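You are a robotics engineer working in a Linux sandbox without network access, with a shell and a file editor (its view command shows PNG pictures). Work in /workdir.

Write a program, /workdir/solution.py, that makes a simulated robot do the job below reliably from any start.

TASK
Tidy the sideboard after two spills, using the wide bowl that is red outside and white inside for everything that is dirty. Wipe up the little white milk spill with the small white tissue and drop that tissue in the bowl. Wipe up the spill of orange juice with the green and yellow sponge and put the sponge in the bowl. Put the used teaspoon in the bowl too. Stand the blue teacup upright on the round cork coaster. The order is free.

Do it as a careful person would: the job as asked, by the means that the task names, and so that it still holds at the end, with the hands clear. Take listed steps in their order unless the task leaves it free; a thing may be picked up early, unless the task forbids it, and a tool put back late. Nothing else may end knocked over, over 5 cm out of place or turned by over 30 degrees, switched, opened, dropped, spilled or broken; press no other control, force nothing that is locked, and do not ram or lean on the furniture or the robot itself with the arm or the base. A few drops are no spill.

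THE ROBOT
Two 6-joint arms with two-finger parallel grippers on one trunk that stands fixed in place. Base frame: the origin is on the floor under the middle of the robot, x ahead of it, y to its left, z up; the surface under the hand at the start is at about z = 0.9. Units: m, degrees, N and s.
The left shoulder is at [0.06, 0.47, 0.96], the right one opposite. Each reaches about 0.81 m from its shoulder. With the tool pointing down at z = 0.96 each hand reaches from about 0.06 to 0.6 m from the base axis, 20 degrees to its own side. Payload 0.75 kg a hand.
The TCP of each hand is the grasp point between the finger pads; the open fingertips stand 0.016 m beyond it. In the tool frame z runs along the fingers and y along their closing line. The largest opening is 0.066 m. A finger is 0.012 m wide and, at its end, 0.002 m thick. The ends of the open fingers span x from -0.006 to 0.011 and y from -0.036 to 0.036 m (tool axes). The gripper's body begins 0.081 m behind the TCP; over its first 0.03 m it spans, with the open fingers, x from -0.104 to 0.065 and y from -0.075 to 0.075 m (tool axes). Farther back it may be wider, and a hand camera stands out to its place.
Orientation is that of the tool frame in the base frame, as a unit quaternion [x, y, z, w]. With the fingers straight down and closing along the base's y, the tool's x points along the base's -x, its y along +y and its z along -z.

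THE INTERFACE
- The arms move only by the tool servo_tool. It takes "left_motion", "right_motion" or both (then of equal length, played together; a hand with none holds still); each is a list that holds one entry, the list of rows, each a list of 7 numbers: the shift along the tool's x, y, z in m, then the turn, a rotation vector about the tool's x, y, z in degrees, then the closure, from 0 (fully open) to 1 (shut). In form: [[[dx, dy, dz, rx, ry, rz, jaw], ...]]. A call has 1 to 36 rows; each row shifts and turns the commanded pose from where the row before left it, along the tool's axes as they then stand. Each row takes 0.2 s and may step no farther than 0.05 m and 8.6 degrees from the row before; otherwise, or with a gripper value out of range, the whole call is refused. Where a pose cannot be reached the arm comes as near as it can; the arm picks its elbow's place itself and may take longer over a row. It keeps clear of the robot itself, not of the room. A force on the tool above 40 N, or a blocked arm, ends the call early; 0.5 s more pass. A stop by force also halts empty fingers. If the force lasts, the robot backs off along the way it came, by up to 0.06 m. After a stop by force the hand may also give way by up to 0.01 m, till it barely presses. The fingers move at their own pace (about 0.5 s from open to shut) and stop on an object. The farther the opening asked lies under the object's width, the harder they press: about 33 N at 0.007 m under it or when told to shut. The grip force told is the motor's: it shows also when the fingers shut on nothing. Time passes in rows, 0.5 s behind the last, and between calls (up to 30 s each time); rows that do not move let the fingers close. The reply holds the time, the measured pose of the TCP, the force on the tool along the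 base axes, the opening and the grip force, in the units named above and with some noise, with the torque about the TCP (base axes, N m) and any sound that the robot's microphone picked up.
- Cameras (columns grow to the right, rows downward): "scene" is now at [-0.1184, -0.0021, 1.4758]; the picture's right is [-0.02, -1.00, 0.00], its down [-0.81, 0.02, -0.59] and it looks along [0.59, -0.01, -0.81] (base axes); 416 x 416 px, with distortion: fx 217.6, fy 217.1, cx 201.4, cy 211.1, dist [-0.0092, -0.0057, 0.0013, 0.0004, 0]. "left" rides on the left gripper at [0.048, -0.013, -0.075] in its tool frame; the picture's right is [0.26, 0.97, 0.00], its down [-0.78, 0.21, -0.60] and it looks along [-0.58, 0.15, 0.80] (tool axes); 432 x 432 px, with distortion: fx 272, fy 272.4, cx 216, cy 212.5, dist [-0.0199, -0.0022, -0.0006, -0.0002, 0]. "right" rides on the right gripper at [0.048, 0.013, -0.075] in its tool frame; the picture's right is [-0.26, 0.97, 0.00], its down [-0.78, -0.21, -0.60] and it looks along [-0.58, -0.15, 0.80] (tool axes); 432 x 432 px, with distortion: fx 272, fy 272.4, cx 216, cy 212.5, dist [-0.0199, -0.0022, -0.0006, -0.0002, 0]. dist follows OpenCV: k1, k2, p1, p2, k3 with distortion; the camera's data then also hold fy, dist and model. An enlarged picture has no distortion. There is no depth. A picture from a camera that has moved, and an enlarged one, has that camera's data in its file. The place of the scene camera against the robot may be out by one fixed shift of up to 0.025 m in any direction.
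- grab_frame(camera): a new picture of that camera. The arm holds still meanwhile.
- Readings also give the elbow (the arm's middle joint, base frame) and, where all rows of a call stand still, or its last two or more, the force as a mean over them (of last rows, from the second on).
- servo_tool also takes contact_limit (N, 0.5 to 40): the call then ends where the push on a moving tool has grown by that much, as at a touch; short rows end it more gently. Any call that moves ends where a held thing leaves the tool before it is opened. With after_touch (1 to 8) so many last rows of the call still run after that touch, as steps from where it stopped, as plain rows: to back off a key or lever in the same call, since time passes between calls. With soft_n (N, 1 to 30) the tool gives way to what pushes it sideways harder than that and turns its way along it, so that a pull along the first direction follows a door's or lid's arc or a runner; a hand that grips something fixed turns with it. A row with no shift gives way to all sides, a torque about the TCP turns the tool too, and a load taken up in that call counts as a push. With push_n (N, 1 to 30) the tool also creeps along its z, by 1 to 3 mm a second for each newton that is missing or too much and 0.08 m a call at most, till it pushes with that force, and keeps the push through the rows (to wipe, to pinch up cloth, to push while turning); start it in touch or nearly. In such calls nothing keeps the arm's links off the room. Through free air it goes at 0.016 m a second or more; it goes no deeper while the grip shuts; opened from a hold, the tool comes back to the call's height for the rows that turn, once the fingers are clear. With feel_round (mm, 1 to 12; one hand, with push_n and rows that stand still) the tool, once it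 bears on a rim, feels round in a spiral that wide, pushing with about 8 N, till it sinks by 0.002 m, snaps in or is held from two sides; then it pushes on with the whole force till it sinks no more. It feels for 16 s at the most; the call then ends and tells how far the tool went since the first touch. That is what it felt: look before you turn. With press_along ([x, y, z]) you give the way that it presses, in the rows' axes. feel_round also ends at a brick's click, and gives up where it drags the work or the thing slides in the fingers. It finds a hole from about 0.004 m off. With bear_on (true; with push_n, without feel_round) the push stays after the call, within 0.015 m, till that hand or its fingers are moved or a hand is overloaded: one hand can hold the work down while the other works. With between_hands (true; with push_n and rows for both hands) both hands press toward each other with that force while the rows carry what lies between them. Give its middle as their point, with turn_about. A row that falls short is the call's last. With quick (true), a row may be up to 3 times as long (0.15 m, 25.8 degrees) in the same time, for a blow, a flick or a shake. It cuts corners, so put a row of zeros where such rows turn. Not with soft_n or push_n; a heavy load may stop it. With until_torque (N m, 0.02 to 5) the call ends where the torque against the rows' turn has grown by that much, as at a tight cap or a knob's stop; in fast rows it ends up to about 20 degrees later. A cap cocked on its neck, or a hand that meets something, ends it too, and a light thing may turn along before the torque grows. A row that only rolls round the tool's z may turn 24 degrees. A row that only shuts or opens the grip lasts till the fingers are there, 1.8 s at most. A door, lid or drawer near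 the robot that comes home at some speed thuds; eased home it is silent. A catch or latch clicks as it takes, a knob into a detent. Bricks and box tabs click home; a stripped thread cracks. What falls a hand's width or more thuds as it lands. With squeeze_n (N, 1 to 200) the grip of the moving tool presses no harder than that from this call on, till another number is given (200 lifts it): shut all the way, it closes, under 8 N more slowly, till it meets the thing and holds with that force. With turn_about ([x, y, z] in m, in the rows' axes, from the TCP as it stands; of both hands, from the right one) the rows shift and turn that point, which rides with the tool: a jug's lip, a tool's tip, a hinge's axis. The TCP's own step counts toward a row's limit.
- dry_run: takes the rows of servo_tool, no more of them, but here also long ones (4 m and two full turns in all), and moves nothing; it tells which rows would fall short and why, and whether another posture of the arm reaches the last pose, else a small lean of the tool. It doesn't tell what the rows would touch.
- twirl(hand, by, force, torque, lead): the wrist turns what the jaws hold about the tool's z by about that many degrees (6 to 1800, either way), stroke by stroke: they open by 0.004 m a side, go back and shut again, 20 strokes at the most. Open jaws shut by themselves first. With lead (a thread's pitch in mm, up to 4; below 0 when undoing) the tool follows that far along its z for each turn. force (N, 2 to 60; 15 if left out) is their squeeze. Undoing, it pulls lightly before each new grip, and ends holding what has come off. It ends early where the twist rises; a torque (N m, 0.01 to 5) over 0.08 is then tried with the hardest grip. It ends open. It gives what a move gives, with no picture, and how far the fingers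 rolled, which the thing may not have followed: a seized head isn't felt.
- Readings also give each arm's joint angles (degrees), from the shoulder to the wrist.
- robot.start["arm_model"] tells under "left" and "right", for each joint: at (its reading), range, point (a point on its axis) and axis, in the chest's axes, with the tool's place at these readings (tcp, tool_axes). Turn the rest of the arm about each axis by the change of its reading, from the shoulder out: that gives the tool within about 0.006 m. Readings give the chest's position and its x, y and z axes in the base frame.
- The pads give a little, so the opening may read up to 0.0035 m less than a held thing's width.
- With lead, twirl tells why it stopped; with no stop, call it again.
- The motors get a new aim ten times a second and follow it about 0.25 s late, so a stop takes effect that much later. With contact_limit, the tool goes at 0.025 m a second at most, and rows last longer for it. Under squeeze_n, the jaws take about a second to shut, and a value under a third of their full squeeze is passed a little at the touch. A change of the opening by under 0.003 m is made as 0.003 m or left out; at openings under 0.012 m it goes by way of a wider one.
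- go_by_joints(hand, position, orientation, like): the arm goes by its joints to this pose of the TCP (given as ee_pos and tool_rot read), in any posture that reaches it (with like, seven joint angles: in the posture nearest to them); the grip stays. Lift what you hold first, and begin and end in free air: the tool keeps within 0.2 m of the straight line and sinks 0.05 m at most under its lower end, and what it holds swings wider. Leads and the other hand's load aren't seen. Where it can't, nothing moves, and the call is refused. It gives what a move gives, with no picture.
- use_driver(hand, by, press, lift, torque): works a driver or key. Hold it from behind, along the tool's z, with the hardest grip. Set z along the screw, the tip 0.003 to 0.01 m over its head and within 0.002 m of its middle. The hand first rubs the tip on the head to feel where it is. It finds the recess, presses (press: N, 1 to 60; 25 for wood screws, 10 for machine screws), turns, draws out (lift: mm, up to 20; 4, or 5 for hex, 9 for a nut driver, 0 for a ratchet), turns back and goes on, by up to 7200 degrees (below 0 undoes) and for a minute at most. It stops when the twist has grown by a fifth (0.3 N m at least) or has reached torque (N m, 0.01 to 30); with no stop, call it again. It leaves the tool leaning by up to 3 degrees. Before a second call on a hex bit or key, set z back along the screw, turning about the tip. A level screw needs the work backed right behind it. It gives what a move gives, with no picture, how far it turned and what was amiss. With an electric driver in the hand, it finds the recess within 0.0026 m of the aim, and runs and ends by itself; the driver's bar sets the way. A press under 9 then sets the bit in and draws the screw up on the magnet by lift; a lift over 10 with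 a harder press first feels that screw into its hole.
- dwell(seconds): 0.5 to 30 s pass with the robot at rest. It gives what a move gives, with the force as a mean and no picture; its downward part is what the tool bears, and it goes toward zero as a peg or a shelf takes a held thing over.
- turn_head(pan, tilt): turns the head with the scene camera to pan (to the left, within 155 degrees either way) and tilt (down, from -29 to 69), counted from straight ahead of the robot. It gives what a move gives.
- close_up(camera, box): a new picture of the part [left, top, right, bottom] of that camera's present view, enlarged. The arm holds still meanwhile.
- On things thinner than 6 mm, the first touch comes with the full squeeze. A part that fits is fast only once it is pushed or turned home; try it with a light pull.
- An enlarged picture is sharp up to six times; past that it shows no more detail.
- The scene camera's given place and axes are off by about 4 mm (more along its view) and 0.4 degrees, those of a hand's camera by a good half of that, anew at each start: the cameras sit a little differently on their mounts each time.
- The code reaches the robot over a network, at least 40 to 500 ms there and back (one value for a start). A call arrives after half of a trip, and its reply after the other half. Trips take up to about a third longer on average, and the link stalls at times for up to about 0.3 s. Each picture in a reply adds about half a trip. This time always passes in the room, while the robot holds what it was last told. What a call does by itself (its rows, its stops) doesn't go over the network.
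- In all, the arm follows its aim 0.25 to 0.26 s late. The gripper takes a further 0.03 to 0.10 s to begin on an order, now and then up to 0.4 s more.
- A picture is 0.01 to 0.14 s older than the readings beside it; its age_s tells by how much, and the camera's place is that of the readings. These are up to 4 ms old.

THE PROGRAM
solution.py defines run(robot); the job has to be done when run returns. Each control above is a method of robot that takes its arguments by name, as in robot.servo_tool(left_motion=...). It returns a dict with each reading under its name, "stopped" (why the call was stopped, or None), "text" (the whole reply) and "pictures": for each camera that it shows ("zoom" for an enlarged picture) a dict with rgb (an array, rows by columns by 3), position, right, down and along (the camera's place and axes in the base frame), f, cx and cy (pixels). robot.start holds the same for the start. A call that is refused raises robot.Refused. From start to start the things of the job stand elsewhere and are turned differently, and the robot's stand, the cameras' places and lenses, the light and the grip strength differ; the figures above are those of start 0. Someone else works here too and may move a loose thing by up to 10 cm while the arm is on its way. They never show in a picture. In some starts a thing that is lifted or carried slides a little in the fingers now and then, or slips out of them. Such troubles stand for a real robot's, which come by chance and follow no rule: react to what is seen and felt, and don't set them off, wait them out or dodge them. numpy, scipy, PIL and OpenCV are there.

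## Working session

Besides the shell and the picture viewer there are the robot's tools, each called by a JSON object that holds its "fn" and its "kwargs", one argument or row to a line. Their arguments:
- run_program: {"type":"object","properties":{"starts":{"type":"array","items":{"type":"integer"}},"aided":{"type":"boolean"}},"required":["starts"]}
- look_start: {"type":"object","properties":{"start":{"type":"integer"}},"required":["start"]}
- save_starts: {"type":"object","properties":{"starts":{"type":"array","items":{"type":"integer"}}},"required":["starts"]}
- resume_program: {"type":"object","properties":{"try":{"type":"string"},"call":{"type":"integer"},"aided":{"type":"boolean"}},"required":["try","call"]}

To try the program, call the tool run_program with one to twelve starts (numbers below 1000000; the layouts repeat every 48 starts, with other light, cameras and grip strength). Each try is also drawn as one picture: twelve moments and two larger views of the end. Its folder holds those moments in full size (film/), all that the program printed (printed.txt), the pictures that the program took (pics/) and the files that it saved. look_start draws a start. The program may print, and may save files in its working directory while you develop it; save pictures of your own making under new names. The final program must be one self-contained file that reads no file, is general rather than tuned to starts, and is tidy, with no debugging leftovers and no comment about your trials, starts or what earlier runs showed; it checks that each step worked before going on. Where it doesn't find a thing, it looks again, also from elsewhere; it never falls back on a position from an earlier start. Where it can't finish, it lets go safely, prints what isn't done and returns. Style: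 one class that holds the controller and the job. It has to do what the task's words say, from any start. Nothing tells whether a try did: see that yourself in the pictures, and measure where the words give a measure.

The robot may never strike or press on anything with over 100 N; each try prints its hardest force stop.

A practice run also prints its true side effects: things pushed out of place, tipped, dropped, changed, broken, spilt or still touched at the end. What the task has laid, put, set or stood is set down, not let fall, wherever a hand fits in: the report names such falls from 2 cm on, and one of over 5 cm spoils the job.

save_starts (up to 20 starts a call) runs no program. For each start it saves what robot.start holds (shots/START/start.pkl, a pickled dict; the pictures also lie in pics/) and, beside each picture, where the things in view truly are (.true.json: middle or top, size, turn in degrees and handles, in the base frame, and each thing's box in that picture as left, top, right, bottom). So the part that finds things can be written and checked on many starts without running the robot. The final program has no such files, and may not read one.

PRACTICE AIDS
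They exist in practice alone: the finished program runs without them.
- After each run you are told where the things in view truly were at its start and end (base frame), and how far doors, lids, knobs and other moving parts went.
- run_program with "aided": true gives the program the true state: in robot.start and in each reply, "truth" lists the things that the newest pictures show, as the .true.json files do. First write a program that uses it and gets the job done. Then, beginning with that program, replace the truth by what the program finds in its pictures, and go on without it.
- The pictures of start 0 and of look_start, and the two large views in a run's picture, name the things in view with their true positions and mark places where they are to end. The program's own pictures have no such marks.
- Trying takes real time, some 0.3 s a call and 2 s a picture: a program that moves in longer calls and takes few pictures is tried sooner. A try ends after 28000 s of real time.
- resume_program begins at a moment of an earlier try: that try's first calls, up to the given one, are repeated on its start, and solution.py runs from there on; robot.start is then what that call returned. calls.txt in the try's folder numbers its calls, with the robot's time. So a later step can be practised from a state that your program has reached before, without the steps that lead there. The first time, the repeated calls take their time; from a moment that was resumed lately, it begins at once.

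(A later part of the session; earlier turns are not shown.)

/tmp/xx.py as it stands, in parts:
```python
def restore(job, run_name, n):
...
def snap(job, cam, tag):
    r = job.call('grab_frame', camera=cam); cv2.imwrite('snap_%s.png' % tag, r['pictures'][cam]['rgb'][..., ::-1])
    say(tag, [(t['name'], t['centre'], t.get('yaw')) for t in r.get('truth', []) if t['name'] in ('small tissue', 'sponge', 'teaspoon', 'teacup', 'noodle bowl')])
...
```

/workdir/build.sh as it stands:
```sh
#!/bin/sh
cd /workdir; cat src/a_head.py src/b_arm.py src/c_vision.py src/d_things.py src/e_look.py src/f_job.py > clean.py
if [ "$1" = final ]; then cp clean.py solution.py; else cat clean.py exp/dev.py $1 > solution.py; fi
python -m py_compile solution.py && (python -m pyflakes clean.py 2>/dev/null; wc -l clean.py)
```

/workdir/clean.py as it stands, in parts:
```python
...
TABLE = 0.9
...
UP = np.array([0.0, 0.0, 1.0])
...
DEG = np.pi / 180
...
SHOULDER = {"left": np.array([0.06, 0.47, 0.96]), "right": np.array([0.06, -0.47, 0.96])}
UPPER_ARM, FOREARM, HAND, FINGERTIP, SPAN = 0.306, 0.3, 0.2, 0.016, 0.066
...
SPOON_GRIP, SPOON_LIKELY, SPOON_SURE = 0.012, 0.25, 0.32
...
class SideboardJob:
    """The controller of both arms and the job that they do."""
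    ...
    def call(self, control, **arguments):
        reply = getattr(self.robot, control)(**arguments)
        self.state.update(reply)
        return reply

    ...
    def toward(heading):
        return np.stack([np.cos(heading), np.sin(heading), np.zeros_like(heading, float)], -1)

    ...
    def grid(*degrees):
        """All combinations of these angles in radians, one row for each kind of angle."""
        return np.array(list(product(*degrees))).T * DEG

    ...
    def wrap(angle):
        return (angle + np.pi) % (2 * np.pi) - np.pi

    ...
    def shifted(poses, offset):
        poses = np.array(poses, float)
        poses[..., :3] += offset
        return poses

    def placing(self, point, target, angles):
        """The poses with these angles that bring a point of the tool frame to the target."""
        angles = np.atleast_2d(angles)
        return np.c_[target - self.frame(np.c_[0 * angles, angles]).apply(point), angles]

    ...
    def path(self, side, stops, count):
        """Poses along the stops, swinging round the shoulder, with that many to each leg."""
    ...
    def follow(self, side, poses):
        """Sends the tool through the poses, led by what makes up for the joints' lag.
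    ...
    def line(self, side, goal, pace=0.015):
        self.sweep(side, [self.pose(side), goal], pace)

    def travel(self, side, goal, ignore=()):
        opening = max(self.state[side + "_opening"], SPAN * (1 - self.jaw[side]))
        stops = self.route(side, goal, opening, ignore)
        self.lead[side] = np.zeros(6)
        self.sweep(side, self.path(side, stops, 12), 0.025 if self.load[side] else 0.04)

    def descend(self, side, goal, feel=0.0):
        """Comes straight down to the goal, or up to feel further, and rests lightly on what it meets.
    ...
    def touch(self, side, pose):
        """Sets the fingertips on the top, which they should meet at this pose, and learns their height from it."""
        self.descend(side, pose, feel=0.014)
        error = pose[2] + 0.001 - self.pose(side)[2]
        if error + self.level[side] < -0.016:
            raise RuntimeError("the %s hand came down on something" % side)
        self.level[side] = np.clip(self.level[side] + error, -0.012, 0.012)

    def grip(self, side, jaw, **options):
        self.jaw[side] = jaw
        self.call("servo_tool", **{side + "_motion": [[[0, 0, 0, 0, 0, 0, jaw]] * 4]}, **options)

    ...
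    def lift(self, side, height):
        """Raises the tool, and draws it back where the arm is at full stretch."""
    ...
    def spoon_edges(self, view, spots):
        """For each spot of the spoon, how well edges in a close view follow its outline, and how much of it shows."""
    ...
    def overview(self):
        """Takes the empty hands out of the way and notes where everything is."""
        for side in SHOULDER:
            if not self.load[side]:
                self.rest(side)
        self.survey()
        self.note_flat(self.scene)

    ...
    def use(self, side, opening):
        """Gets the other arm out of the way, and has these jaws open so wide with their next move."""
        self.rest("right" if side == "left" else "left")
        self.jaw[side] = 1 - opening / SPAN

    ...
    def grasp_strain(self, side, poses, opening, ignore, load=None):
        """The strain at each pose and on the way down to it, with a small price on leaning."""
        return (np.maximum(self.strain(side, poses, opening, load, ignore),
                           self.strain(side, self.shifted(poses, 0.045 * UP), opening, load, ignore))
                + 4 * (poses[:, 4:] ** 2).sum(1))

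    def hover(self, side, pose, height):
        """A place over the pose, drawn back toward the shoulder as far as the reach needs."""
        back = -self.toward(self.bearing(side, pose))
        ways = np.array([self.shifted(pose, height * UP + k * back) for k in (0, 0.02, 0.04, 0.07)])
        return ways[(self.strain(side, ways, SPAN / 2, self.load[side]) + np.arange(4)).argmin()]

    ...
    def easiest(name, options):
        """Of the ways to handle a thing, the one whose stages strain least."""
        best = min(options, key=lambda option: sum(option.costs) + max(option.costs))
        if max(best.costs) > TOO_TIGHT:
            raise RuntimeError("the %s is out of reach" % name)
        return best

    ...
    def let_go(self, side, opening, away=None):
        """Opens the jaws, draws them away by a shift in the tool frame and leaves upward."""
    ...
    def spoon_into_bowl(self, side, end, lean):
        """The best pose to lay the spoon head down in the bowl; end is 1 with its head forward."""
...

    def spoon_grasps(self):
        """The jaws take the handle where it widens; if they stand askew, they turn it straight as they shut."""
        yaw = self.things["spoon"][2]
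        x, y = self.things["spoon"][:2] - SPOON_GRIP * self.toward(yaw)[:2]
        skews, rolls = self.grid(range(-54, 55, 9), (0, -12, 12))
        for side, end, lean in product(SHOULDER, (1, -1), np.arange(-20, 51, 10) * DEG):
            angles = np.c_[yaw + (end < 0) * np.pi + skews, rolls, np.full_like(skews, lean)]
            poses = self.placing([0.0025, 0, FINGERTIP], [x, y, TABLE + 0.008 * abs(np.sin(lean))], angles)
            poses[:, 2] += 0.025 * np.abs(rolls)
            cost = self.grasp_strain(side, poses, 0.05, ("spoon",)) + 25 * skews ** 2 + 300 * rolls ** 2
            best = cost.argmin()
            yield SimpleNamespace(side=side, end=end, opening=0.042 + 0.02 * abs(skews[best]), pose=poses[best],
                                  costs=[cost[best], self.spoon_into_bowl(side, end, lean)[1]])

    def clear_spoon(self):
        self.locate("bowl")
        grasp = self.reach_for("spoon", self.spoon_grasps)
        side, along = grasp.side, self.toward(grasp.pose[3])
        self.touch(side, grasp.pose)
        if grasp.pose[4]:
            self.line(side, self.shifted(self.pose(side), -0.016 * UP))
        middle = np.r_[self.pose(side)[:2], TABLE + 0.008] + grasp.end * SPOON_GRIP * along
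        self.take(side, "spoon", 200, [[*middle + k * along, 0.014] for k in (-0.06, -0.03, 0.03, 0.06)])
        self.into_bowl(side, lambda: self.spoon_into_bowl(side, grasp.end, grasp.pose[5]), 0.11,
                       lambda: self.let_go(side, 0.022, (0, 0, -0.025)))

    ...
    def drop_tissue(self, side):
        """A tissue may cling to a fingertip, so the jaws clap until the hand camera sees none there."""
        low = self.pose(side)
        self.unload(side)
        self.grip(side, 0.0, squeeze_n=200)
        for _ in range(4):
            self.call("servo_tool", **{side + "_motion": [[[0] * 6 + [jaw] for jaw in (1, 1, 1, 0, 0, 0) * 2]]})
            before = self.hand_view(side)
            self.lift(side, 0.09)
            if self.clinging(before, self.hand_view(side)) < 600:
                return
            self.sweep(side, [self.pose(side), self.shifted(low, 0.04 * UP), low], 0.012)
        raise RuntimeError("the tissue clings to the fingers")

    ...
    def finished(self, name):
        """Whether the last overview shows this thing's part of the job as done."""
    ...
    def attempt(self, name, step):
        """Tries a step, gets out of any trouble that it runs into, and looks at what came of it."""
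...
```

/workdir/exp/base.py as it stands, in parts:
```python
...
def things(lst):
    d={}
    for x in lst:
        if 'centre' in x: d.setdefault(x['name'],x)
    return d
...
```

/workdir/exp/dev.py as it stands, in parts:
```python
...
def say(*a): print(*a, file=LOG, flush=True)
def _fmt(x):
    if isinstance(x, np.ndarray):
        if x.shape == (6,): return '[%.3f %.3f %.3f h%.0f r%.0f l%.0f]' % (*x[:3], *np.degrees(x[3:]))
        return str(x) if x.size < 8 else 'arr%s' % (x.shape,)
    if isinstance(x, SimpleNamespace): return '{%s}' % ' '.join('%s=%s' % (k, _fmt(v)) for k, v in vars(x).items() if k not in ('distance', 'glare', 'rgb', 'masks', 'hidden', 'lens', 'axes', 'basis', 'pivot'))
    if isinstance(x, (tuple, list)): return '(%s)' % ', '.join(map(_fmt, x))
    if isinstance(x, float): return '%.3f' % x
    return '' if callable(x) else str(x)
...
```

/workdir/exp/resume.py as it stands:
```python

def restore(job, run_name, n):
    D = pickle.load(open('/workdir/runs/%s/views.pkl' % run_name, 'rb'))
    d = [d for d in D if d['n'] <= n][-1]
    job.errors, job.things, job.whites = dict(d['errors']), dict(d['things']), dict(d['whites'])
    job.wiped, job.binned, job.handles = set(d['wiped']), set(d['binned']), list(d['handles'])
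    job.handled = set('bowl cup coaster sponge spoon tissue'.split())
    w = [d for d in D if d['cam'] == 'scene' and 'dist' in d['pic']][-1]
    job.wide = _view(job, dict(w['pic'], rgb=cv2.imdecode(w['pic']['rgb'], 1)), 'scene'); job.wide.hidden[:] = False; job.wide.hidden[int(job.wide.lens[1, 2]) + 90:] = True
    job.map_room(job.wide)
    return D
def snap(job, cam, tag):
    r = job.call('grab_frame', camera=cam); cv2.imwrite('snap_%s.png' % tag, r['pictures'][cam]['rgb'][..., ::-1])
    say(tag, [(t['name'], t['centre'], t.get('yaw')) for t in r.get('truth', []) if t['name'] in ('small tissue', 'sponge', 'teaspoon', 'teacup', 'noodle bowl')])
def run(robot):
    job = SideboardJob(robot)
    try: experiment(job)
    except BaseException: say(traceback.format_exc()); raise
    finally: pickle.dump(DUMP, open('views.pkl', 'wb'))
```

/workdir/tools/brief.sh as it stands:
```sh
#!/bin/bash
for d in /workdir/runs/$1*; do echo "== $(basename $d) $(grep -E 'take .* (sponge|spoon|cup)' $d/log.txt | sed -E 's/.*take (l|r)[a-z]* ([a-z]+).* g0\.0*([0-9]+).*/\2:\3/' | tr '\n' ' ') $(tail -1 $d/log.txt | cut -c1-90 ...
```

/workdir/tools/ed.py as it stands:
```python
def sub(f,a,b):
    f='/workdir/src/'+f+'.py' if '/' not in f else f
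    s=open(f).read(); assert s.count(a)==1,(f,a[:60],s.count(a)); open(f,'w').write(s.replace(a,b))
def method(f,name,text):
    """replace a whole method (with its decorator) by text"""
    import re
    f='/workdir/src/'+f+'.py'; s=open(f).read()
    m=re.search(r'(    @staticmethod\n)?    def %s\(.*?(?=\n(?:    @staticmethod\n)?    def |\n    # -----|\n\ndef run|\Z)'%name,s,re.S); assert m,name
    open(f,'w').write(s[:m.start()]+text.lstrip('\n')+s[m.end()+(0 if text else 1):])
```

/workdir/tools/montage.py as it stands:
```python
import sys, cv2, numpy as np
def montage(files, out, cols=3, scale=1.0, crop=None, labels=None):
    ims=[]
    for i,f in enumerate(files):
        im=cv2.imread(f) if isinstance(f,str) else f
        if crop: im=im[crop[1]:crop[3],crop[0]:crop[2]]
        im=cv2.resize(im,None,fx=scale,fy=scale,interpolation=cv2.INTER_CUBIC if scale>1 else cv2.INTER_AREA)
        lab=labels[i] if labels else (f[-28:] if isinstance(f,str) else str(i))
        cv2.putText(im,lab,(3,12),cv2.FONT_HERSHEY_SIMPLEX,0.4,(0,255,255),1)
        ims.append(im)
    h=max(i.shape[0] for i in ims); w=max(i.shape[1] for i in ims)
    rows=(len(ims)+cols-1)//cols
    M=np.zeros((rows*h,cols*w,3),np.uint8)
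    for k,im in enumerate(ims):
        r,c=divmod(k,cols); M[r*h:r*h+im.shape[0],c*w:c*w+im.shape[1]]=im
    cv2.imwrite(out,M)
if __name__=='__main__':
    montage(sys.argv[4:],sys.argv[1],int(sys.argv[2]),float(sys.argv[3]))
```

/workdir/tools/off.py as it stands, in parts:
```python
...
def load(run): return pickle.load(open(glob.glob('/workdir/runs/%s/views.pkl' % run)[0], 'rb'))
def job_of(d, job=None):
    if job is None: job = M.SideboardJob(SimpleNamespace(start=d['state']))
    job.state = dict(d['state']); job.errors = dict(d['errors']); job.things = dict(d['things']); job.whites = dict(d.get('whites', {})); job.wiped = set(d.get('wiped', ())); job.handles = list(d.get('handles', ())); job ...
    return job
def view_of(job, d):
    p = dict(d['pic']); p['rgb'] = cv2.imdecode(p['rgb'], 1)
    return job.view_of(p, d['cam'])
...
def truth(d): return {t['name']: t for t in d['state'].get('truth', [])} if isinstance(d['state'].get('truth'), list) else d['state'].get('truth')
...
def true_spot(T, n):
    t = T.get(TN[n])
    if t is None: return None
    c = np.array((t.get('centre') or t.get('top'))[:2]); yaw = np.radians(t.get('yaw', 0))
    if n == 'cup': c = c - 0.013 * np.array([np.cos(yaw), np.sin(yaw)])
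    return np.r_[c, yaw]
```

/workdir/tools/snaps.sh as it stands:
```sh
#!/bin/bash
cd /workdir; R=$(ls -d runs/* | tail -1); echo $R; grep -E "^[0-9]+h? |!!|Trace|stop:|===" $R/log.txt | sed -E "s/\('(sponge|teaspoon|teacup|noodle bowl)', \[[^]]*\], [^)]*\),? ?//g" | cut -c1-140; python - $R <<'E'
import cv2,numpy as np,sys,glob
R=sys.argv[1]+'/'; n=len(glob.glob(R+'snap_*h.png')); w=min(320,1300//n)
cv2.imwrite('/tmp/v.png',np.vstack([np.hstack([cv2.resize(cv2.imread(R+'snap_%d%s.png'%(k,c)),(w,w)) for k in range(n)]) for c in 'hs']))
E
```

```bash
cd /workdir && cat > /tmp/x.py <<'E'
def sp(job):
    t = [t for t in job.call('grab_frame', camera='scene').get('truth', []) if t['name'] == 'teaspoon']
    return [(t['centre'], t.get('yaw')) for t in t]
def experiment(job):
    D = restore(job, '033_start166', 67); side = 'left'
    for k, off in enumerate((0.004, -0.004, 0.012, 0.0, 0.008, 0.004)):
        job.overview()
        say('=== est', job.things['spoon'] * [1, 1, 57.3], 'truth', sp(job))
        yaw = job.things['spoon'][2]; xy = job.things['spoon'][:2] - 0.002 * job.toward(yaw)[:2]
        best = None
        skews, rolls, leans = job.grid(range(-18, 19, 9), range(-42, 43, 6), range(-20, 21, 10))
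        for end in (1, -1):
            angles = np.c_[yaw + (end < 0) * np.pi + skews, rolls, leans]
            poses = job.placing([0.0025, 0, FINGERTIP], [*xy, TABLE], angles)
            poses[:, 2] += 0.022 * np.abs(np.sin(rolls)) + 0.008 * np.abs(np.sin(leans))
            poses[:, :3] += off * np.sign(rolls)[:, None] * job.toward(angles[:, 0] + np.pi / 2)
            cost = job.grasp_strain(side, poses, 0.044, ('spoon',)) + 25 * skews ** 2 + 20 * rolls ** 2 + 20 * leans ** 2
            if best is None or cost.min() < best[0]: best = cost.min(), poses[cost.argmin()], end
        cost, pose, end = best
        say('=== plan', off, cost, _fmt(pose), end)
        job.use(side, 0.044)
        job.travel(side, job.hover(side, pose, 0.11)); job.travel(side, job.shifted(pose, 0.05 * UP), ('spoon',))
        job.touch(side, pose)
        snap(job, side, '%ds' % k)
        low = job.pose(side)
        for o in (0.033, 0.022, 0.012):
            job.jaw[side] = 1 - o / SPAN
            job.follow(side, [job.shifted(low, -(0.012 + (0.044 - o) / 2 * abs(np.sin(pose[4]))) * UP)])
        job.grip(side, 1.0, squeeze_n=200); job.grip(side, 1.0)
        g = job.state[side + '_opening']; at = job.pose(side)
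        job.lift(side, 0.05)
        snap(job, side, '%dh' % k)
        say('=== grip', g, job.state[side + '_opening'], sp(job))
        job.descend(side, job.shifted(at, 0.003 * UP)); job.let_go(side, 0.03)
E
cat exp/resume.py /tmp/x.py > /tmp/xx.py; ./build.sh /tmp/xx.py
```

```text
1478 clean.py
```

{"fn": "resume_program", "kwargs": {
  "try": "033_start166",
  "call": 67,
  "aided": true
}}

```text
start 166: the program ran to its end; ended at 371 s after 171 calls; force stops 0; side effects: sponge was laid on the spill, not wiped over it; picture: runs/034_start166/film.png
truly, at the start (base frame, m): small tissue middle [0.409, -0.283, 0.905], its own corners [[0.348, -0.263, 0.9], [0.39, -0.351, 0.9], [0.475, -0.313, 0.906], [0.429, -0.217, 0.9]], 92% lying open; noodle bowl middle [0.37, -0.115, 0.942], turned 178.0 degrees; teaspoon middle [0.571, 0.066, 0.907], turned 68.0 degrees; sponge middle [0.319, 0.058, 0.916]; teacup middle [0.277, -0.393, 0.931], turned 113.0 degrees; water jug middle [0.533, 0.423, 1.058], turned -11.0 degrees; coaster middle [0.539, -0.096, 0.903], turned -94.0 degrees; centre drawer middle [0.404, -0.289, 0.748], slid to 0.0 (shut 0.0, open 0.268)
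truly, at the end (base frame, m): small tissue middle [0.409, -0.283, 0.905], its own corners [[0.348, -0.263, 0.9], [0.39, -0.351, 0.9], [0.475, -0.313, 0.906], [0.429, -0.217, 0.9]], 92% lying open; noodle bowl middle [0.37, -0.115, 0.942], turned 178.0 degrees; teaspoon middle [0.591, 0.02, 0.907], turned 125.0 degrees; sponge middle [0.319, 0.058, 0.916]; teacup middle [0.277, -0.393, 0.931], turned 113.0 degrees; coaster middle [0.539, -0.096, 0.903], turned -94.0 degrees; potted spider plant middle [0.838, 0.183, 1.227], turned -90.0 degrees; jug end drawer middle [0.404, 0.255, 0.748], slid to 0.0 (shut 0.0, open 0.268); potted orchid middle [0.842, -0.272, 1.29], turned -90.0 degrees; water jug middle [0.533, 0.423, 1.058], turned -11.0 degrees; centre drawer middle [0.404, -0.289, 0.748], slid to 0.0 (shut 0.0, open 0.268); purple towel middle [0.577, -0.768, 1.111], its own corners [[0.589, -0.506, 0.903], [0.48, -1.081, 0.906], [0.689, -1.122, 1.101], [0.701, -0.46, 1.101]], 24% lying open
truly, parts that move: centre drawer slides from 0 (shut) to 268 (open) mm: 0 at the start, 0 to 0 on the way, 0 at the end; jug end drawer slides from 0 (shut) to 268 (open) mm: 0 at the start, 0 to 0 on the way, 0 at the end; water jug lid turns from 0 (shut) to 80 (open) degrees: -0 at the start, -0 to -0 on the way, -0 at the end
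```

```bash
cd /workdir && tools/snaps.sh | grep -v '^[0-9]h'
```

```text
runs/034_start166
=== est [ 0.573  0.077 64.005] truth [([0.571, 0.066, 0.907], 68.0)]
=== plan 0.004 9.474820225045784 [0.568 0.080 0.926 h64 r-36 l0] 1
=== grip 0.0042 0.0018 [([0.56, 0.072, 0.931], 77.0)]
=== est [ 0.569  0.067 80.006] truth [([0.571, 0.063, 0.907], 84.0)]
=== plan -0.004 8.878013403233158 [0.558 0.072 0.926 h80 r-30 l-10] 1
=== grip 0.0 0.0 [([0.571, 0.063, 0.907], 84.0)]
=== est [ 0.56   0.068 80.006] truth [([0.56, 0.065, 0.907], 84.0)]
=== plan 0.012 9.64631051307404 [0.566 0.073 0.926 h80 r-30 l-20] 1
=== grip 0.0018 0.0018 [([0.562, 0.065, 0.933], 92.0)]
=== est [ 0.564  0.062 94.007] truth [([0.564, 0.06, 0.907], 99.0)]
=== plan 0.0 9.504063497345307 [0.557 0.067 0.926 h94 r-30 l-20] 1
=== grip 0.0018 0.0018 [([0.558, 0.06, 0.927], 107.0)]
=== est [  0.563   0.054 114.008] truth [([0.562, 0.055, 0.907], 118.0)]
=== plan 0.008 12.11338080902835 [0.562 0.060 0.926 h105 r-30 l-20] 1
=== grip 0.0018 0.0018 [([0.542, 0.067, 0.929], 117.0)]
=== est [  0.577   0.037 124.009] truth [([0.575, 0.039, 0.907], 128.0)]
=== plan 0.004 21.022173028090926 [0.571 0.036 0.929 h286 r42 l20] -1
=== grip 0.0019 0.002 [([0.558, 0.054, 0.926], 123.0)]
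```

View /tmp/v.png

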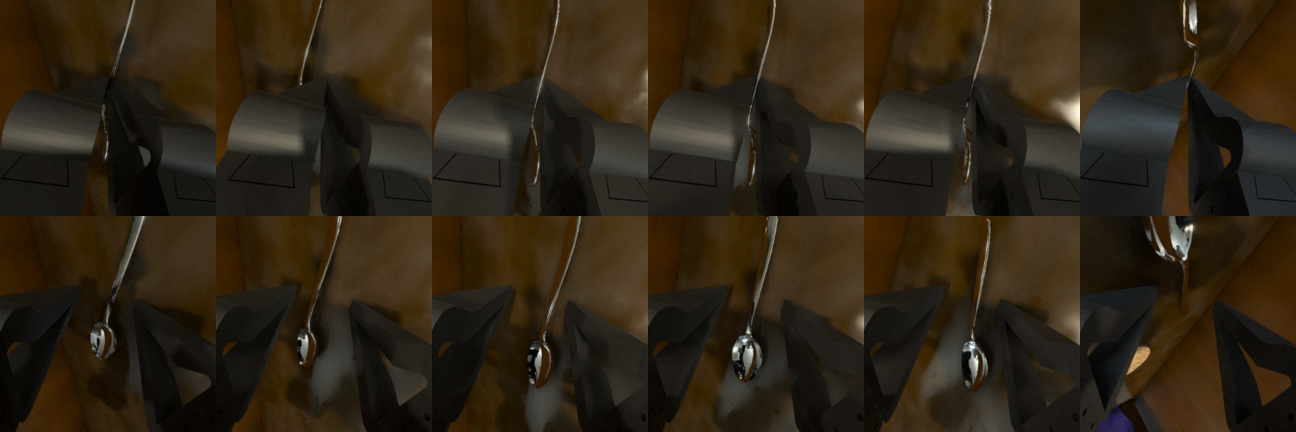

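```bash
cd /workdir && cat > /tmp/t.py <<'E'
import sys; sys.path.insert(0,'tools')
from off import *
import re
for run in sorted(glob.glob('runs/02[5-8]*')+glob.glob('runs/033*')):
    name=run.split('/')[-1]
    try: D=load(name)
    except Exception: continue
    L=open(run+'/log.txt').read()
    out=[]
    for m in re.finditer(r'#(\d+) in_place  -> (\w+) spoon',L):
        n=int(m.group(1)); d=[d for d in D if d['n']<=n and d['cam']!='scene'][-1]
        T=truth(d)
        if not T or 'teaspoon' not in T: continue
        t=true_spot(T,'spoon'); e=d['things']['spoon']
        j=job_of(d); v=view_of(j,d)
        near = np.array(list(M.product(np.arange(-6, 7), repeat=3))) * [0.002, 0.002, 1.3 * M.DEG]
        ed,sh=j.spoon_edges(v,e+near); b=(e+near)[ed.argmax()]
        u=np.array([np.cos(t[2]),np.sin(t[2])]); w=np.array([-u[1],u[0]])
        f=lambda e:'%3.0f %3.0f %3.0f'%((e-t)[:2]@u*1e3,(e-t)[:2]@w*1e3,np.degrees(j.wrap(e[2]-t[2])))
        nxt=re.search(r'take .*spoon|in_place',L[m.end():]).group(0)
        out.append('[est %s | hand %s s%.2f sh%.1f %s %s]'%(f(e),f(b),ed.max(),sh.mean(),m.group(2)[0],'FAIL' if 'firm' in L[m.end():][:L[m.end():].find(nxt)+len(nxt)+30].split('\n')[-1] or '!! take' in L[m.end():m.end()+L[m.end():].find(nxt)+5] else ''))
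    print(name,' '.join(out[:3]))
E
python /tmp/t.py 2>&1 | cut -c1-200
```

```text
025_start118 
025_start51 
025_start54 
025_start60 
025_start67 
025_start73 
025_start80 
025_start84 
026_start118 
026_start67 
026_start70 
026_start80 
027_start80 
028_start101 [est  -0  -9   5 | hand  -2  -4   2 s0.58 sh0.2 T ]
028_start102 [est  11  -2   2 | hand   8  -1  -3 s0.42 sh0.6 T ]
028_start109 [est  11  -2   3 | hand   8   0   0 s0.51 sh0.6 T ]
028_start117 [est   5   6  -5 | hand   1   4  -1 s0.52 sh0.7 T ]
028_start124 [est   3   2   7 | hand   3   2   2 s0.52 sh0.8 T ]
028_start127 [est   8   0   5 | hand  -4   2   1 s0.52 sh0.6 T ]
028_start128 [est  -3  -9   6 | hand   1  -5   1 s0.64 sh0.8 T ]
028_start133 [est   5  -4  -3 | hand  -5  -2   1 s0.60 sh0.7 T ]
028_start134 [est   4  10  -5 | hand  -0   6   0 s0.52 sh0.2 T ]
028_start96 [est -47  33   6 | hand -54  27  -2 s0.05 sh0.7 F ] [est  -1  -8   4 | hand -10  -7  -1 s0.42 sh0.7 T ]
033_start144 [est   4  -4   2 | hand  -1  -9   1 s0.71 sh0.5 T FAIL] [est   3  -9   5 | hand  -1  -9   1 s0.61 sh0.7 T ]
033_start146 [est  -4   2   3 | hand  -6   2  -2 s0.47 sh0.6 T ]
033_start148 [est   0   9   0 | hand  -4   5   0 s0.52 sh0.5 T ]
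033_start152 [est   0  -8   4 | hand  -3  -4   1 s0.48 sh0.5 T ]
033_start156 [est   3  -2   6 | hand  -2   3   1 s0.62 sh0.2 T ]
033_start160 [est  -9   0  -4 | hand  -9  -3   2 s0.40 sh0.1 T ]
033_start162 [est   7  58  -7 | hand  15  65  -4 s0.08 sh0.6 F ] [est   8   1  -1 | hand   4  -0   0 s0.66 sh0.6 T ]
Traceback (most recent call last):
  File "/tmp/t.py", line 20, in <module>
    nxt=re.search(r'take .*spoon|in_place',L[m.end():]).group(0)
        ^^^^^^^^^^^^^^^^^^^^^^^^^^^^^^^^^^^^^^^^^^^^^^^^^^^^^
AttributeError: 'NoneType' object has no attribute 'group'
```

```bash
cd /workdir && grep -vE "survey|compare|map_room" runs/033_start144/log.txt | sed -n 12,34p | cut -c1-200; sed -n '/^7[6-9] \|^8[0-9] /p' runs/033_start144/moves.txt | cut -c1-130; python - <<'E'
import sys; sys.path.insert(0,'tools')
from off import *
for d in load('033_start144'):
    T=truth(d)
    if 60<d['n']<112 and 'teaspoon' in T: print(d['n'],d['cam'],T['teaspoon']['centre'],T['teaspoon']['yaw'])
E
```

```text
  74.1 #67 overview  -> spoon[ 0.531  0.382 -1.641] tissue[ 0.41  -0.133] milk[ 0.516 -0.1  ]12 juice[0.339 0.321]21
  82.6 #68 travel left [0.493 0.398 1.026 h-76 r0 l0] ->  @[0.491 0.400 1.024 h-76 r-1 l1] g0.0659 F[-15.   3.  -6.]
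  88.7 #74 travel left [0.533 0.392 0.966 h-76 r0 l0] (spoon) ->  @[0.529 0.392 0.963 h-76 r-1 l1] g0.0479 F[-17.   4.  -5.]
  89.8 #76 in_place  -> True spoon
  89.8 #76 reach_for spoon  -> {side=left end=1 opening=0.048 pose=[0.533 0.392 0.916 h-76 r0 l0] costs=(5.787, 3.978)} cpu4.0
  92.3 #78 line left [0.533 0.392 0.935 h-76 r0 l0] 0.010 ->  @[0.535 0.392 0.937 h-76 r0 l0] g0.0479 F[ 3. -0.  6.]
  98.3 #85 descend left [0.533 0.392 0.916 h-76 r0 l0] ->  @[0.532 0.392 0.915 h-76 r0 l0] g0.0479 F[-14.   3.  -0.]
  98.3 #85 touch left [0.533 0.392 0.916 h-76 r0 l0] ->  @[0.532 0.392 0.917 h-76 r0 l0] g0.0479 F[-14.   3.  -0.] level 0.0023
 101.6 #87 !! take: RuntimeError('the jaws have no firm hold of the spoon')
 105.9 #89 lift left 0.090 ->  @[0.496 0.398 0.999 h-76 r-1 l-1] g0.0400 F[18. -3.  2.]
 105.9 #89 let_go left 0.040 ->  @[0.496 0.398 0.999 h-76 r-1 l-1] g0.0400 F[18. -3.  2.]
 105.9 #89 recover  -> 
 111.3 #90 travel left [0.170 0.660 1.160 h60 r0 l0] ->  @[0.169 0.660 1.152 h59 r-1 l-1] g0.0400 F[ -4.  -7. -10.]
 111.3 #93 overview  -> spoon[ 0.516  0.382 -1.501] tissue[ 0.409 -0.132] milk[ 0.516 -0.1  ]12 juice[0.339 0.321]21
 119.5 #94 travel left [0.515 0.392 1.026 h-77 r0 l0] ->  @[0.513 0.393 1.022 h-77 r-1 l1] g0.0659 F[-17.   2.  -7.]
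 125.0 #100 travel left [0.515 0.392 0.966 h-77 r0 l0] (spoon) ->  @[0.513 0.391 0.963 h-77 r-1 l1] g0.0450 F[-16.   3.  -4.]
 126.2 #102 in_place  -> True spoon
 126.2 #102 reach_for spoon  -> {side=left end=1 opening=0.045 pose=[0.515 0.392 0.916 h-77 r0 l0] costs=(1.536, 3.978)} cpu3.3
 127.7 #103 line left [0.515 0.392 0.935 h-77 r0 l0] 0.010 ->  @[0.516 0.390 0.936 h-77 r-0 l1] g0.0450 F[ 3. -1.  6.]
 132.9 #109 descend left [0.515 0.392 0.916 h-77 r0 l0] ->  @[0.516 0.392 0.918 h-77 r0 l-0] g0.0446 F[-8.  2.  2.]
 132.9 #109 touch left [0.515 0.392 0.916 h-77 r0 l0] ->  @[0.516 0.392 0.917 h-77 r0 l-0] g0.0446 F[-8.  2.  2.] level 0.0016
 137.7 #112 lift left 0.050 ->  @[0.512 0.393 0.952 h-77 r-2 l-1] g0.0050 F[-1.  0. -9.]
 137.7 #112 take left spoon 200 ((0.505, 0.439, 0.908, 0.014), (0.512, 0.410, 0.908, 0.014), (0.525, 0.351, 0.908, 0.014), (0.532, 0.322, 0.908, 0.014)) ->  @[0.512 0.393 0.952 h-77 r-2 l-1] g0.0050 F
77 91.1 l rows 1 [0.533 0.392 0.961 h-76 r-0 l0] lead [ 2.  0.  0.  1. -0. -0.] F [-18.   4.  -4.] g0.0479
78 92.3 l rows 3 [0.535 0.392 0.937 h-76 r0 l0] lead [ 2.  0.  0.  1. -0. -0.] F [ 3. -0.  6.] g0.0479
79 93.2 l rows 1 [0.534 0.392 0.931 h-76 r-0 l0] lead [ 1.  1.  0.  1. -0. -0.] F [3. 0. 6.] g0.0479
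80 94.0 l rows 1 [0.533 0.392 0.927 h-76 r0 l0] lead [ 1.  1.  0.  1. -0.  0.] F [3. 1. 6.] g0.0479
81 94.9 l rows 1 [0.534 0.392 0.922 h-76 r0 l0] lead [ 0.  1.  0.  1. -0. -0.] F [ 3. -1.  5.] g0.0479
82 95.7 l rows 1 [0.532 0.392 0.916 h-76 r0 l0] lead [-0.  1.  0.  1. -0. -0.] F [3. 0. 6.] g0.0479
83 96.6 l rows 1 [0.533 0.392 0.915 h-76 r0 l0] lead [ 0.  1.  0.  1. -0. -0.] F [ 8. -1. 15.] g0.0482
84 97.4 l rows 1 [0.533 0.392 0.914 h-76 r1 l0] lead [ 0.  1.  0.  1.  0. -0.] F [ 2.  0. 19.] g0.0490
85 98.3 l rows 1 [0.532 0.392 0.915 h-76 r0 l0] lead [ 0.  1.  0.  1.  0. -0.] F [-14.   3.  -0.] g0.0479
86 100.1 l rows 4 [0.532 0.392 0.917 h-76 r-0 l-0] lead [ 0.  1.  0.  1.  0. -0.] F [-12.   3.   1.] g0.0000
87 101.6 l rows 4 [0.532 0.391 0.917 h-76 r-0 l-0] lead [ 0.  1.  0.  1.  0. -0.] F [-8.  2.  1.] g0.0000
88 103.4 l rows 4 [0.533 0.391 0.917 h-76 r-0 l-0] lead [ 0.  1.  0.  1.  0. -0.] F [-9.  2.  2.] g0.0400
89 105.9 l rows 9 [0.496 0.398 0.999 h-76 r-1 l-1] lead [ 0.  1.  5.  1.  0. -0.] F [18. -3.  2.] g0.0400
61 scene [0.536, 0.386, 0.907] -96.0
63 right [0.536, 0.386, 0.907] -96.0
67 scene [0.536, 0.386, 0.907] -96.0
71 scene [0.536, 0.386, 0.907] -96.0
73 left [0.536, 0.386, 0.907] -96.0
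76 left [0.536, 0.386, 0.907] -96.0
93 scene [0.525, 0.385, 0.907] -91.0
97 scene [0.525, 0.385, 0.907] -91.0
99 left [0.525, 0.385, 0.907] -91.0
102 left [0.525, 0.385, 0.907] -91.0
```

```bash
cd /workdir && cat > /tmp/e.py <<'E'
import sys; sys.path.insert(0,'tools')
from ed import *
method('f_job','spoon_grasps','''    def spoon_grasps(self):
        """The jaws take the handle where it widens; if they stand askew, they turn it straight as they shut.

        A rolled hand aims a little beyond the handle and nearer the neck, which stands higher.
        """
        x, y, yaw = self.things["spoon"]
        skews, rolls = self.grid(range(-36, 37, 9), range(-42, 43, 6))
        tips = ([x, y, TABLE] - np.outer(SPOON_GRIP - 0.016 * np.abs(rolls), self.toward(yaw))
                + np.outer(0.022 * np.abs(np.sin(rolls)), UP))
        for side, end, lean in product(SHOULDER, (1, -1), np.arange(-20, 51, 10) * DEG):
            angles = np.c_[yaw + (end < 0) * np.pi + skews, rolls, np.full_like(skews, lean)]
            beyond = 0.01 * rolls[:, None] * self.toward(angles[:, 0] + np.pi / 2)
            poses = self.placing([0.0025, 0, FINGERTIP], tips + beyond + 0.008 * abs(np.sin(lean)) * UP, angles)
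            cost = self.grasp_strain(side, poses, 0.05, ("spoon",)) + 25 * skews ** 2 + 12 * np.abs(rolls)
            best = cost.argmin()
            yield SimpleNamespace(side=side, end=end, opening=0.042 + 0.02 * abs(skews[best]), pose=poses[best],
                                  costs=[cost[best], self.spoon_into_bowl(side, end, lean)[1]])
''')
sub('f_job','''        if grasp.pose[4]:
            self.line(side, self.shifted(self.pose(side), -0.016 * UP))
        middle = np.r_[self.pose(side)[:2], TABLE + 0.008] + grasp.end * SPOON_GRIP * along
''','''        low = self.pose(side)
        if grasp.pose[4]:
            for opening in np.linspace(grasp.opening, 0.012, 4)[1:]:
                self.jaw[side] = 1 - opening / SPAN
                rise = (grasp.opening - opening) / 2 * abs(np.sin(grasp.pose[4]))
                self.follow(side, [self.shifted(low, -(0.012 + rise) * UP)])
        middle = np.r_[low[:2], TABLE + 0.008] + grasp.end * SPOON_GRIP * along
''')
E
python /tmp/e.py && ./build.sh && cat > /tmp/t.py <<'E'
import sys; sys.path.insert(0,'tools')
from off import *
import time
for run in sorted(glob.glob('runs/02[5-8]*')+glob.glob('runs/033*')):
    name=run.split('/')[-1]
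    try: D=load(name)
    except Exception: continue
    ds=[d for d in D if 'spoon' in d['things'] and d['n']>66]
    if not ds: continue
    d=ds[0]; j=job_of(d); j.front,j.jugs=d['room']; j.back=j.front+.45
    t=time.process_time(); g=j.easiest('spoon',j.spoon_grasps()); 
    print(name,g.side[0],g.end,'skew %.0f'%np.degrees((g.opening-.042)/.02),np.degrees(g.pose[4:]).round(),np.round(g.costs,1),'%.1fs'%(time.process_time()-t))
E
python /tmp/t.py
```

```text
1486 clean.py
025_start118 l 1 skew 18 [-36.  40.] [13.6 14.2] 1.3s
025_start51 l -1 skew 9 [  0. -20.] [1.1 0.7] 1.3s
025_start54 l 1 skew 0 [ 0. 30.] [1.1 1.5] 1.3s
025_start60 l 1 skew 0 [6. 0.] [1.3 4.7] 1.4s
025_start67 l -1 skew 0 [0. 0.] [0.  2.8] 1.3s
025_start73 l -1 skew 0 [  0. -10.] [0.1 1.6] 1.3s
025_start80 l -1 skew 9 [-24. -20.] [7.1 1.8] 1.1s
025_start84 l 1 skew 0 [ 0. 40.] [ 1.9 13.6] 1.2s
026_start118 l 1 skew 18 [-36.  40.] [13.6 14.3] 1.2s
026_start67 l -1 skew 0 [0. 0.] [0.  2.8] 1.3s
026_start70 l 1 skew 18 [-36.  40.] [14.9 14.3] 1.3s
026_start80 l -1 skew 9 [-24. -20.] [7.1 1.8] 1.3s
028_start101 l -1 skew 9 [ 0. 10.] [1.3 8.8] 1.2s
028_start102 l 1 skew 0 [ 0. 30.] [1.1 1.5] 1.3s
028_start109 l 1 skew 0 [ 0. 40.] [1.9 1.1] 1.3s
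028_start117 l -1 skew 0 [6. 0.] [2.4 2.8] 1.3s
028_start124 l -1 skew 0 [-18.   0.] [4.2 5. ] 1.3s
028_start127 l -1 skew 9 [  0. -20.] [1.2 0.7] 1.2s
028_start128 l -1 skew 9 [-30. -20.] [9.2 1.6] 1.3s
028_start133 l -1 skew 0 [  0. -20.] [0.5 0.7] 1.3s
028_start134 l -1 skew 0 [ 0. 10.] [0.1 4.2] 1.4s
028_start96 l 1 skew 9 [18.  0.] [4.9 4. ] 1.4s
033_start144 l 1 skew 9 [24.  0.] [6.4 4. ] 1.4s
033_start146 l -1 skew 0 [  0. -20.] [0.5 0.7] 1.3s
033_start148 l -1 skew 0 [  0. -10.] [1.1 1.6] 1.3s
033_start152 l -1 skew 9 [  0. -10.] [0.7 1.6] 1.3s
033_start156 l -1 skew 0 [-12.  10.] [2.8 4.2] 1.3s
033_start160 l -1 skew 0 [ 6. 10.] [2.2 4.2] 1.3s
033_start162 l -1 skew 0 [  0. -20.] [0.5 0.7] 1.2s
033_start166 l 1 skew 27 [-42.  40.] [18.4 15.6] 1.3s
033_start170 l 1 skew 0 [ 0. 30.] [1.1 1.5] 1.3s
033_start174 l -1 skew 0 [  0. -20.] [0.5 0.7] 1.4s
033_start177 l -1 skew 0 [  0. -10.] [0.1 1.6] 1.4s
033_start179 l -1 skew 0 [  0. -20.] [0.5 0.7] 1.2s
```

```bash
cd /workdir && cat > /tmp/x.py <<'E'

def _short(self):
    self.attempt('survey', self.prepare)
    for _ in range(3):
        if not self.finished('spoon'): self.attempt('spoon', self.clear_spoon)
SideboardJob.run = _short
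E
./build.sh /tmp/x.py
```

```text
1486 clean.py
```

{"fn": "run_program", "kwargs": {
  "starts": [166,214,262,176,172,192],
  "aided": true
}}

```text
start 166: the program ran to its end; ended at 178 s after 111 calls; force stops 0; side effects: sponge was laid on the spill, not wiped over it; picture: runs/035_start166/film.png
truly, at the start (base frame, m): small tissue middle [0.409, -0.283, 0.905], its own corners [[0.348, -0.263, 0.9], [0.39, -0.351, 0.9], [0.475, -0.313, 0.906], [0.429, -0.217, 0.9]], 92% lying open; noodle bowl middle [0.37, -0.115, 0.942], turned 178.0 degrees; teaspoon middle [0.571, 0.066, 0.907], turned 68.0 degrees; sponge middle [0.319, 0.058, 0.916]; teacup middle [0.277, -0.393, 0.931], turned 113.0 degrees; water jug middle [0.533, 0.423, 1.058], turned -11.0 degrees; coaster middle [0.539, -0.096, 0.903], turned -94.0 degrees; centre drawer middle [0.404, -0.289, 0.748], slid to 0.0 (shut 0.0, open 0.268)
truly, at the end (base frame, m): small tissue middle [0.409, -0.283, 0.905], its own corners [[0.348, -0.263, 0.9], [0.39, -0.351, 0.9], [0.475, -0.313, 0.906], [0.429, -0.217, 0.9]], 92% lying open; noodle bowl middle [0.37, -0.115, 0.942], turned 178.0 degrees; teaspoon middle [0.381, -0.088, 0.947], turned -97.0 degrees; sponge middle [0.319, 0.058, 0.916]; teacup middle [0.277, -0.393, 0.931], turned 113.0 degrees; purple towel middle [0.577, -0.768, 1.111], its own corners [[0.589, -0.506, 0.903], [0.48, -1.081, 0.906], [0.689, -1.122, 1.101], [0.701, -0.46, 1.101]], 24% lying open
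truly, parts that move: centre drawer slides from 0 (shut) to 268 (open) mm: 0 at the start, 0 to 0 on the way, 0 at the end; jug end drawer slides from 0 (shut) to 268 (open) mm: 0 at the start, 0 to 0 on the way, 0 at the end; water jug lid turns from 0 (shut) to 80 (open) degrees: -0 at the start, -0 to -0 on the way, -0 at the end

start 214: the program ran to its end; ended at 133 s after 109 calls; force stops 0; side effects: sponge was laid on the spill, not wiped over it; picture: runs/035_start214/film.png
truly, at the start (base frame, m): small tissue middle [0.409, -0.283, 0.905], its own corners [[0.348, -0.263, 0.9], [0.39, -0.351, 0.9], [0.475, -0.313, 0.906], [0.429, -0.217, 0.9]], 92% lying open; noodle bowl middle [0.37, -0.115, 0.942], turned 178.0 degrees; teaspoon middle [0.571, 0.066, 0.907], turned 68.0 degrees; sponge middle [0.319, 0.058, 0.916]; teacup middle [0.277, -0.393, 0.931], turned 113.0 degrees; water jug middle [0.533, 0.423, 1.058], turned -11.0 degrees; coaster middle [0.539, -0.096, 0.903], turned -94.0 degrees; centre drawer middle [0.404, -0.289, 0.748], slid to 0.0 (shut 0.0, open 0.268)
truly, at the end (base frame, m): small tissue middle [0.409, -0.283, 0.905], its own corners [[0.348, -0.263, 0.9], [0.39, -0.351, 0.9], [0.475, -0.313, 0.906], [0.429, -0.217, 0.9]], 92% lying open; noodle bowl middle [0.371, -0.115, 0.942], turned -179.0 degrees; teaspoon middle [0.381, -0.087, 0.947], turned -96.0 degrees; sponge middle [0.319, 0.058, 0.916]; teacup middle [0.277, -0.393, 0.931], turned 113.0 degrees; purple towel middle [0.577, -0.768, 1.111], its own corners [[0.589, -0.506, 0.903], [0.48, -1.081, 0.906], [0.689, -1.122, 1.101], [0.701, -0.46, 1.101]], 24% lying open
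truly, parts that move: centre drawer slides from 0 (shut) to 268 (open) mm: 0 at the start, 0 to 0 on the way, 0 at the end; jug end drawer slides from 0 (shut) to 268 (open) mm: 0 at the start, 0 to 0 on the way, 0 at the end; water jug lid turns from 0 (shut) to 80 (open) degrees: -0 at the start, -0 to -0 on the way, -0 at the end

start 262: the program ran to its end; ended at 152 s after 112 calls; force stops 0; side effects: sponge was laid on the spill, not wiped over it; picture: runs/035_start262/film.png
truly, at the start (base frame, m): small tissue middle [0.409, -0.283, 0.905], its own corners [[0.348, -0.263, 0.9], [0.39, -0.351, 0.9], [0.475, -0.313, 0.906], [0.429, -0.217, 0.9]], 92% lying open; noodle bowl middle [0.37, -0.115, 0.942], turned 178.0 degrees; teaspoon middle [0.571, 0.066, 0.907], turned 68.0 degrees; sponge middle [0.319, 0.058, 0.916]; teacup middle [0.277, -0.393, 0.931], turned 113.0 degrees; water jug lid middle [0.552, 0.42, 1.226], turned to -0.0 degrees (shut 0.0, open 80.0); water jug middle [0.533, 0.423, 1.058], turned -11.0 degrees; coaster middle [0.539, -0.096, 0.903], turned -94.0 degrees; centre drawer middle [0.404, -0.289, 0.748], slid to 0.0 (shut 0.0, open 0.268)
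truly, at the end (base frame, m): small tissue middle [0.409, -0.283, 0.905], its own corners [[0.348, -0.263, 0.9], [0.39, -0.351, 0.9], [0.475, -0.313, 0.906], [0.429, -0.217, 0.9]], 92% lying open; noodle bowl middle [0.37, -0.115, 0.942], turned 179.0 degrees; teaspoon middle [0.379, -0.087, 0.945], turned -96.0 degrees; sponge middle [0.319, 0.058, 0.916]; teacup middle [0.277, -0.393, 0.931], turned 113.0 degrees; purple towel middle [0.577, -0.768, 1.111], its own corners [[0.589, -0.506, 0.903], [0.48, -1.081, 0.906], [0.689, -1.122, 1.101], [0.701, -0.46, 1.101]], 24% lying open; spare vacuum jug middle [0.595, -0.78, 1.067], turned 107.0 degrees
truly, parts that move: water jug lid turns from 0 (shut) to 80 (open) degrees: -0 at the start, -0 to -0 on the way, -0 at the end; centre drawer slides from 0 (shut) to 268 (open) mm: 0 at the start, 0 to 0 on the way, 0 at the end; jug end drawer slides from 0 (shut) to 268 (open) mm: 0 at the start, 0 to 0 on the way, 0 at the end

start 176: the program ran to its end; ended at 166 s after 140 calls; force stops 0; side effects: sponge was laid on the spill, not wiped over it; picture: runs/035_start176/film.png
truly, at the start (base frame, m): small tissue middle [0.459, -0.083, 0.905], its own corners [[0.398, -0.063, 0.9], [0.44, -0.151, 0.9], [0.525, -0.113, 0.906], [0.479, -0.017, 0.9]], 92% lying open; noodle bowl middle [0.386, 0.087, 0.942], turned -3.0 degrees; teaspoon middle [0.635, 0.246, 0.907], turned -114.0 degrees; sponge middle [0.431, 0.244, 0.916]; teacup middle [0.357, -0.234, 0.931], turned -146.0 degrees; coaster top [0.596, 0.081, 0.906], turned -63.0 degrees; purple towel middle [0.628, -0.568, 1.111], its own corners [[0.639, -0.306, 0.903], [0.53, -0.881, 0.906], [0.739, -0.922, 1.101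], [0.751, -0.26, 1.101]], 24% lying open; spare vacuum jug middle [0.645, -0.405, 1.067], turned 107.0 degrees; spare vacuum jug middle [0.645, -0.58, 1.067], turned 107.0 degrees; coaster middle [0.596, 0.081, 0.903], turned -63.0 degrees
truly, at the end (base frame, m): small tissue middle [0.459, -0.083, 0.905], its own corners [[0.398, -0.063, 0.9], [0.44, -0.151, 0.9], [0.525, -0.113, 0.906], [0.479, -0.017, 0.9]], 92% lying open; noodle bowl middle [0.386, 0.087, 0.942], turned -4.0 degrees; teaspoon middle [0.415, 0.078, 0.948], turned 147.0 degrees; sponge middle [0.431, 0.244, 0.916]; teacup middle [0.357, -0.234, 0.931], turned -146.0 degrees; coaster top [0.596, 0.081, 0.906], turned -63.0 degrees; water jug lid middle [0.602, 0.62, 1.226], turned to -0.0 degrees (shut 0.0, open 80.0); water jug middle [0.582, 0.624, 1.058], turned -11.0 degrees
truly, parts that move: water jug lid turns from 0 (shut) to 80 (open) degrees: -0 at the start, -0 to -0 on the way, -0 at the end; jug end drawer slides from 0 (shut) to 268 (open) mm: 0 at the start, 0 to 0 on the way, 0 at the end; centre drawer slides from 0 (shut) to 268 (open) mm: 0 at the start, 0 to 0 on the way, 0 at the end

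start 172: the program ran to its end; ended at 161 s after 113 calls; force stops 0; side effects: sponge was laid on the spill, not wiped over it; picture: runs/035_start172/film.png
truly, at the start (base frame, m): small tissue middle [0.409, -0.183, 0.905], its own corners [[0.348, -0.163, 0.9], [0.39, -0.251, 0.9], [0.475, -0.213, 0.906], [0.429, -0.117, 0.9]], 92% lying open; noodle bowl middle [0.37, -0.01, 0.942], turned -90.0 degrees; teaspoon middle [0.612, 0.238, 0.907], turned -109.0 degrees; sponge middle [0.325, 0.15, 0.916]; teacup middle [0.292, -0.327, 0.931], turned -45.0 degrees; coaster top [0.552, 0.048, 0.906], turned -130.0 degrees; water jug lid middle [0.552, 0.52, 1.226], turned to -0.0 degrees (shut 0.0, open 80.0); water jug middle [0.533, 0.523, 1.058], turned -11.0 degrees; coaster middle [0.552, 0.048, 0.903], turned -130.0 degrees; jug end drawer middle [0.404, 0.355, 0.748], slid to 0.0 (shut 0.0, open 0.268)
truly, at the end (base frame, m): small tissue middle [0.409, -0.183, 0.905], its own corners [[0.348, -0.163, 0.9], [0.39, -0.251, 0.9], [0.475, -0.213, 0.906], [0.429, -0.117, 0.9]], 92% lying open; noodle bowl middle [0.37, -0.01, 0.942], turned -90.0 degrees; teaspoon middle [0.406, -0.026, 0.953], turned 139.0 degrees; sponge middle [0.325, 0.15, 0.916]; teacup middle [0.292, -0.327, 0.931], turned -45.0 degrees; coaster top [0.552, 0.048, 0.906], turned -130.0 degrees; purple towel middle [0.577, -0.668, 1.111], its own corners [[0.589, -0.406, 0.903], [0.48, -0.981, 0.906], [0.689, -1.022, 1.101], [0.701, -0.36, 1.101]], 24% lying open; water jug lid middle [0.552, 0.52, 1.226], turned to -0.0 degrees (shut 0.0, open 80.0); water jug middle [0.533, 0.523, 1.058], turned -11.0 degrees; spare vacuum jug middle [0.595, -0.68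, 1.067], turned 107.0 degrees
truly, parts that move: water jug lid turns from 0 (shut) to 80 (open) degrees: -0 at the start, -0 to -0 on the way, -0 at the end; jug end drawer slides from 0 (shut) to 268 (open) mm: 0 at the start, 0 to 0 on the way, 0 at the end; centre drawer slides from 0 (shut) to 268 (open) mm: 0 at the start, 0 to 0 on the way, 0 at the end

start 192: the program ran to its end; ended at 128 s after 114 calls; force stops 0; side effects: sponge was laid on the spill, not wiped over it; picture: runs/035_start192/film.png
truly, at the start (base frame, m): small tissue middle [0.409, -0.133, 0.905], its own corners [[0.348, -0.113, 0.9], [0.39, -0.201, 0.9], [0.475, -0.163, 0.906], [0.429, -0.067, 0.9]], 92% lying open; noodle bowl middle [0.344, 0.038, 0.942], turned 87.0 degrees; teaspoon middle [0.536, 0.386, 0.907], turned -96.0 degrees; sponge middle [0.336, 0.201, 0.916]; teacup middle [0.3, -0.286, 0.931], turned -30.0 degrees; coaster top [0.545, 0.035, 0.906], turned -52.0 degrees; spare vacuum jug middle [0.595, -0.455, 1.067], turned 107.0 degrees; purple towel middle [0.578, -0.618, 1.111], its own corners [[0.589, -0.356, 0.903], [0.48, -0.931, 0.906], [0.689, -0.972, 1.101], [0.701, -0.31, 1.101]], 24% lying open; spare vacuum jug middle [0.595, -0.63, 1.067], turned 107.0 degrees; coaster middle [0.545, 0.035, 0.903], turned -52.0 degrees; spare vacuum jug middle [0.594, -0.805, 1.055], turned 107.0 degrees
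truly, at the end (base frame, m): small tissue middle [0.409, -0.133, 0.905], its own corners [[0.348, -0.113, 0.9], [0.39, -0.201, 0.9], [0.475, -0.163, 0.906], [0.429, -0.067, 0.9]], 92% lying open; noodle bowl middle [0.344, 0.038, 0.942], turned 87.0 degrees; teaspoon middle [0.338, 0.003, 0.952], turned 64.0 degrees; sponge middle [0.336, 0.201, 0.916]; teacup middle [0.3, -0.286, 0.931], turned -30.0 degrees; coaster top [0.545, 0.035, 0.906], turned -52.0 degrees; water jug middle [0.532, 0.574, 1.058], turned -11.0 degrees; water jug lid middle [0.552, 0.57, 1.226], turned to -0.0 degrees (shut 0.0, open 80.0); purple towel middle [0.578, -0.618, 1.111], its own corners [[0.589, -0.356, 0.903], [0.48, -0.931, 0.906], [0.689, -0.972, 1.101], [0.701, -0.31, 1.101]], 24% lying open; spare vacuum jug middle [0.595, -0.63, 1.067], turned 107.0 degrees
truly, parts that move: water jug lid turns from 0 (shut) to 80 (open) degrees: -0 at the start, -0 to -0 on the way, -0 at the end; jug end drawer slides from 0 (shut) to 268 (open) mm: 0 at the start, 0 to 0 on the way, 0 at the end; centre drawer slides from 0 (shut) to 268 (open) mm: 0 at the start, 0 to 0 on the way, 0 at the end
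```

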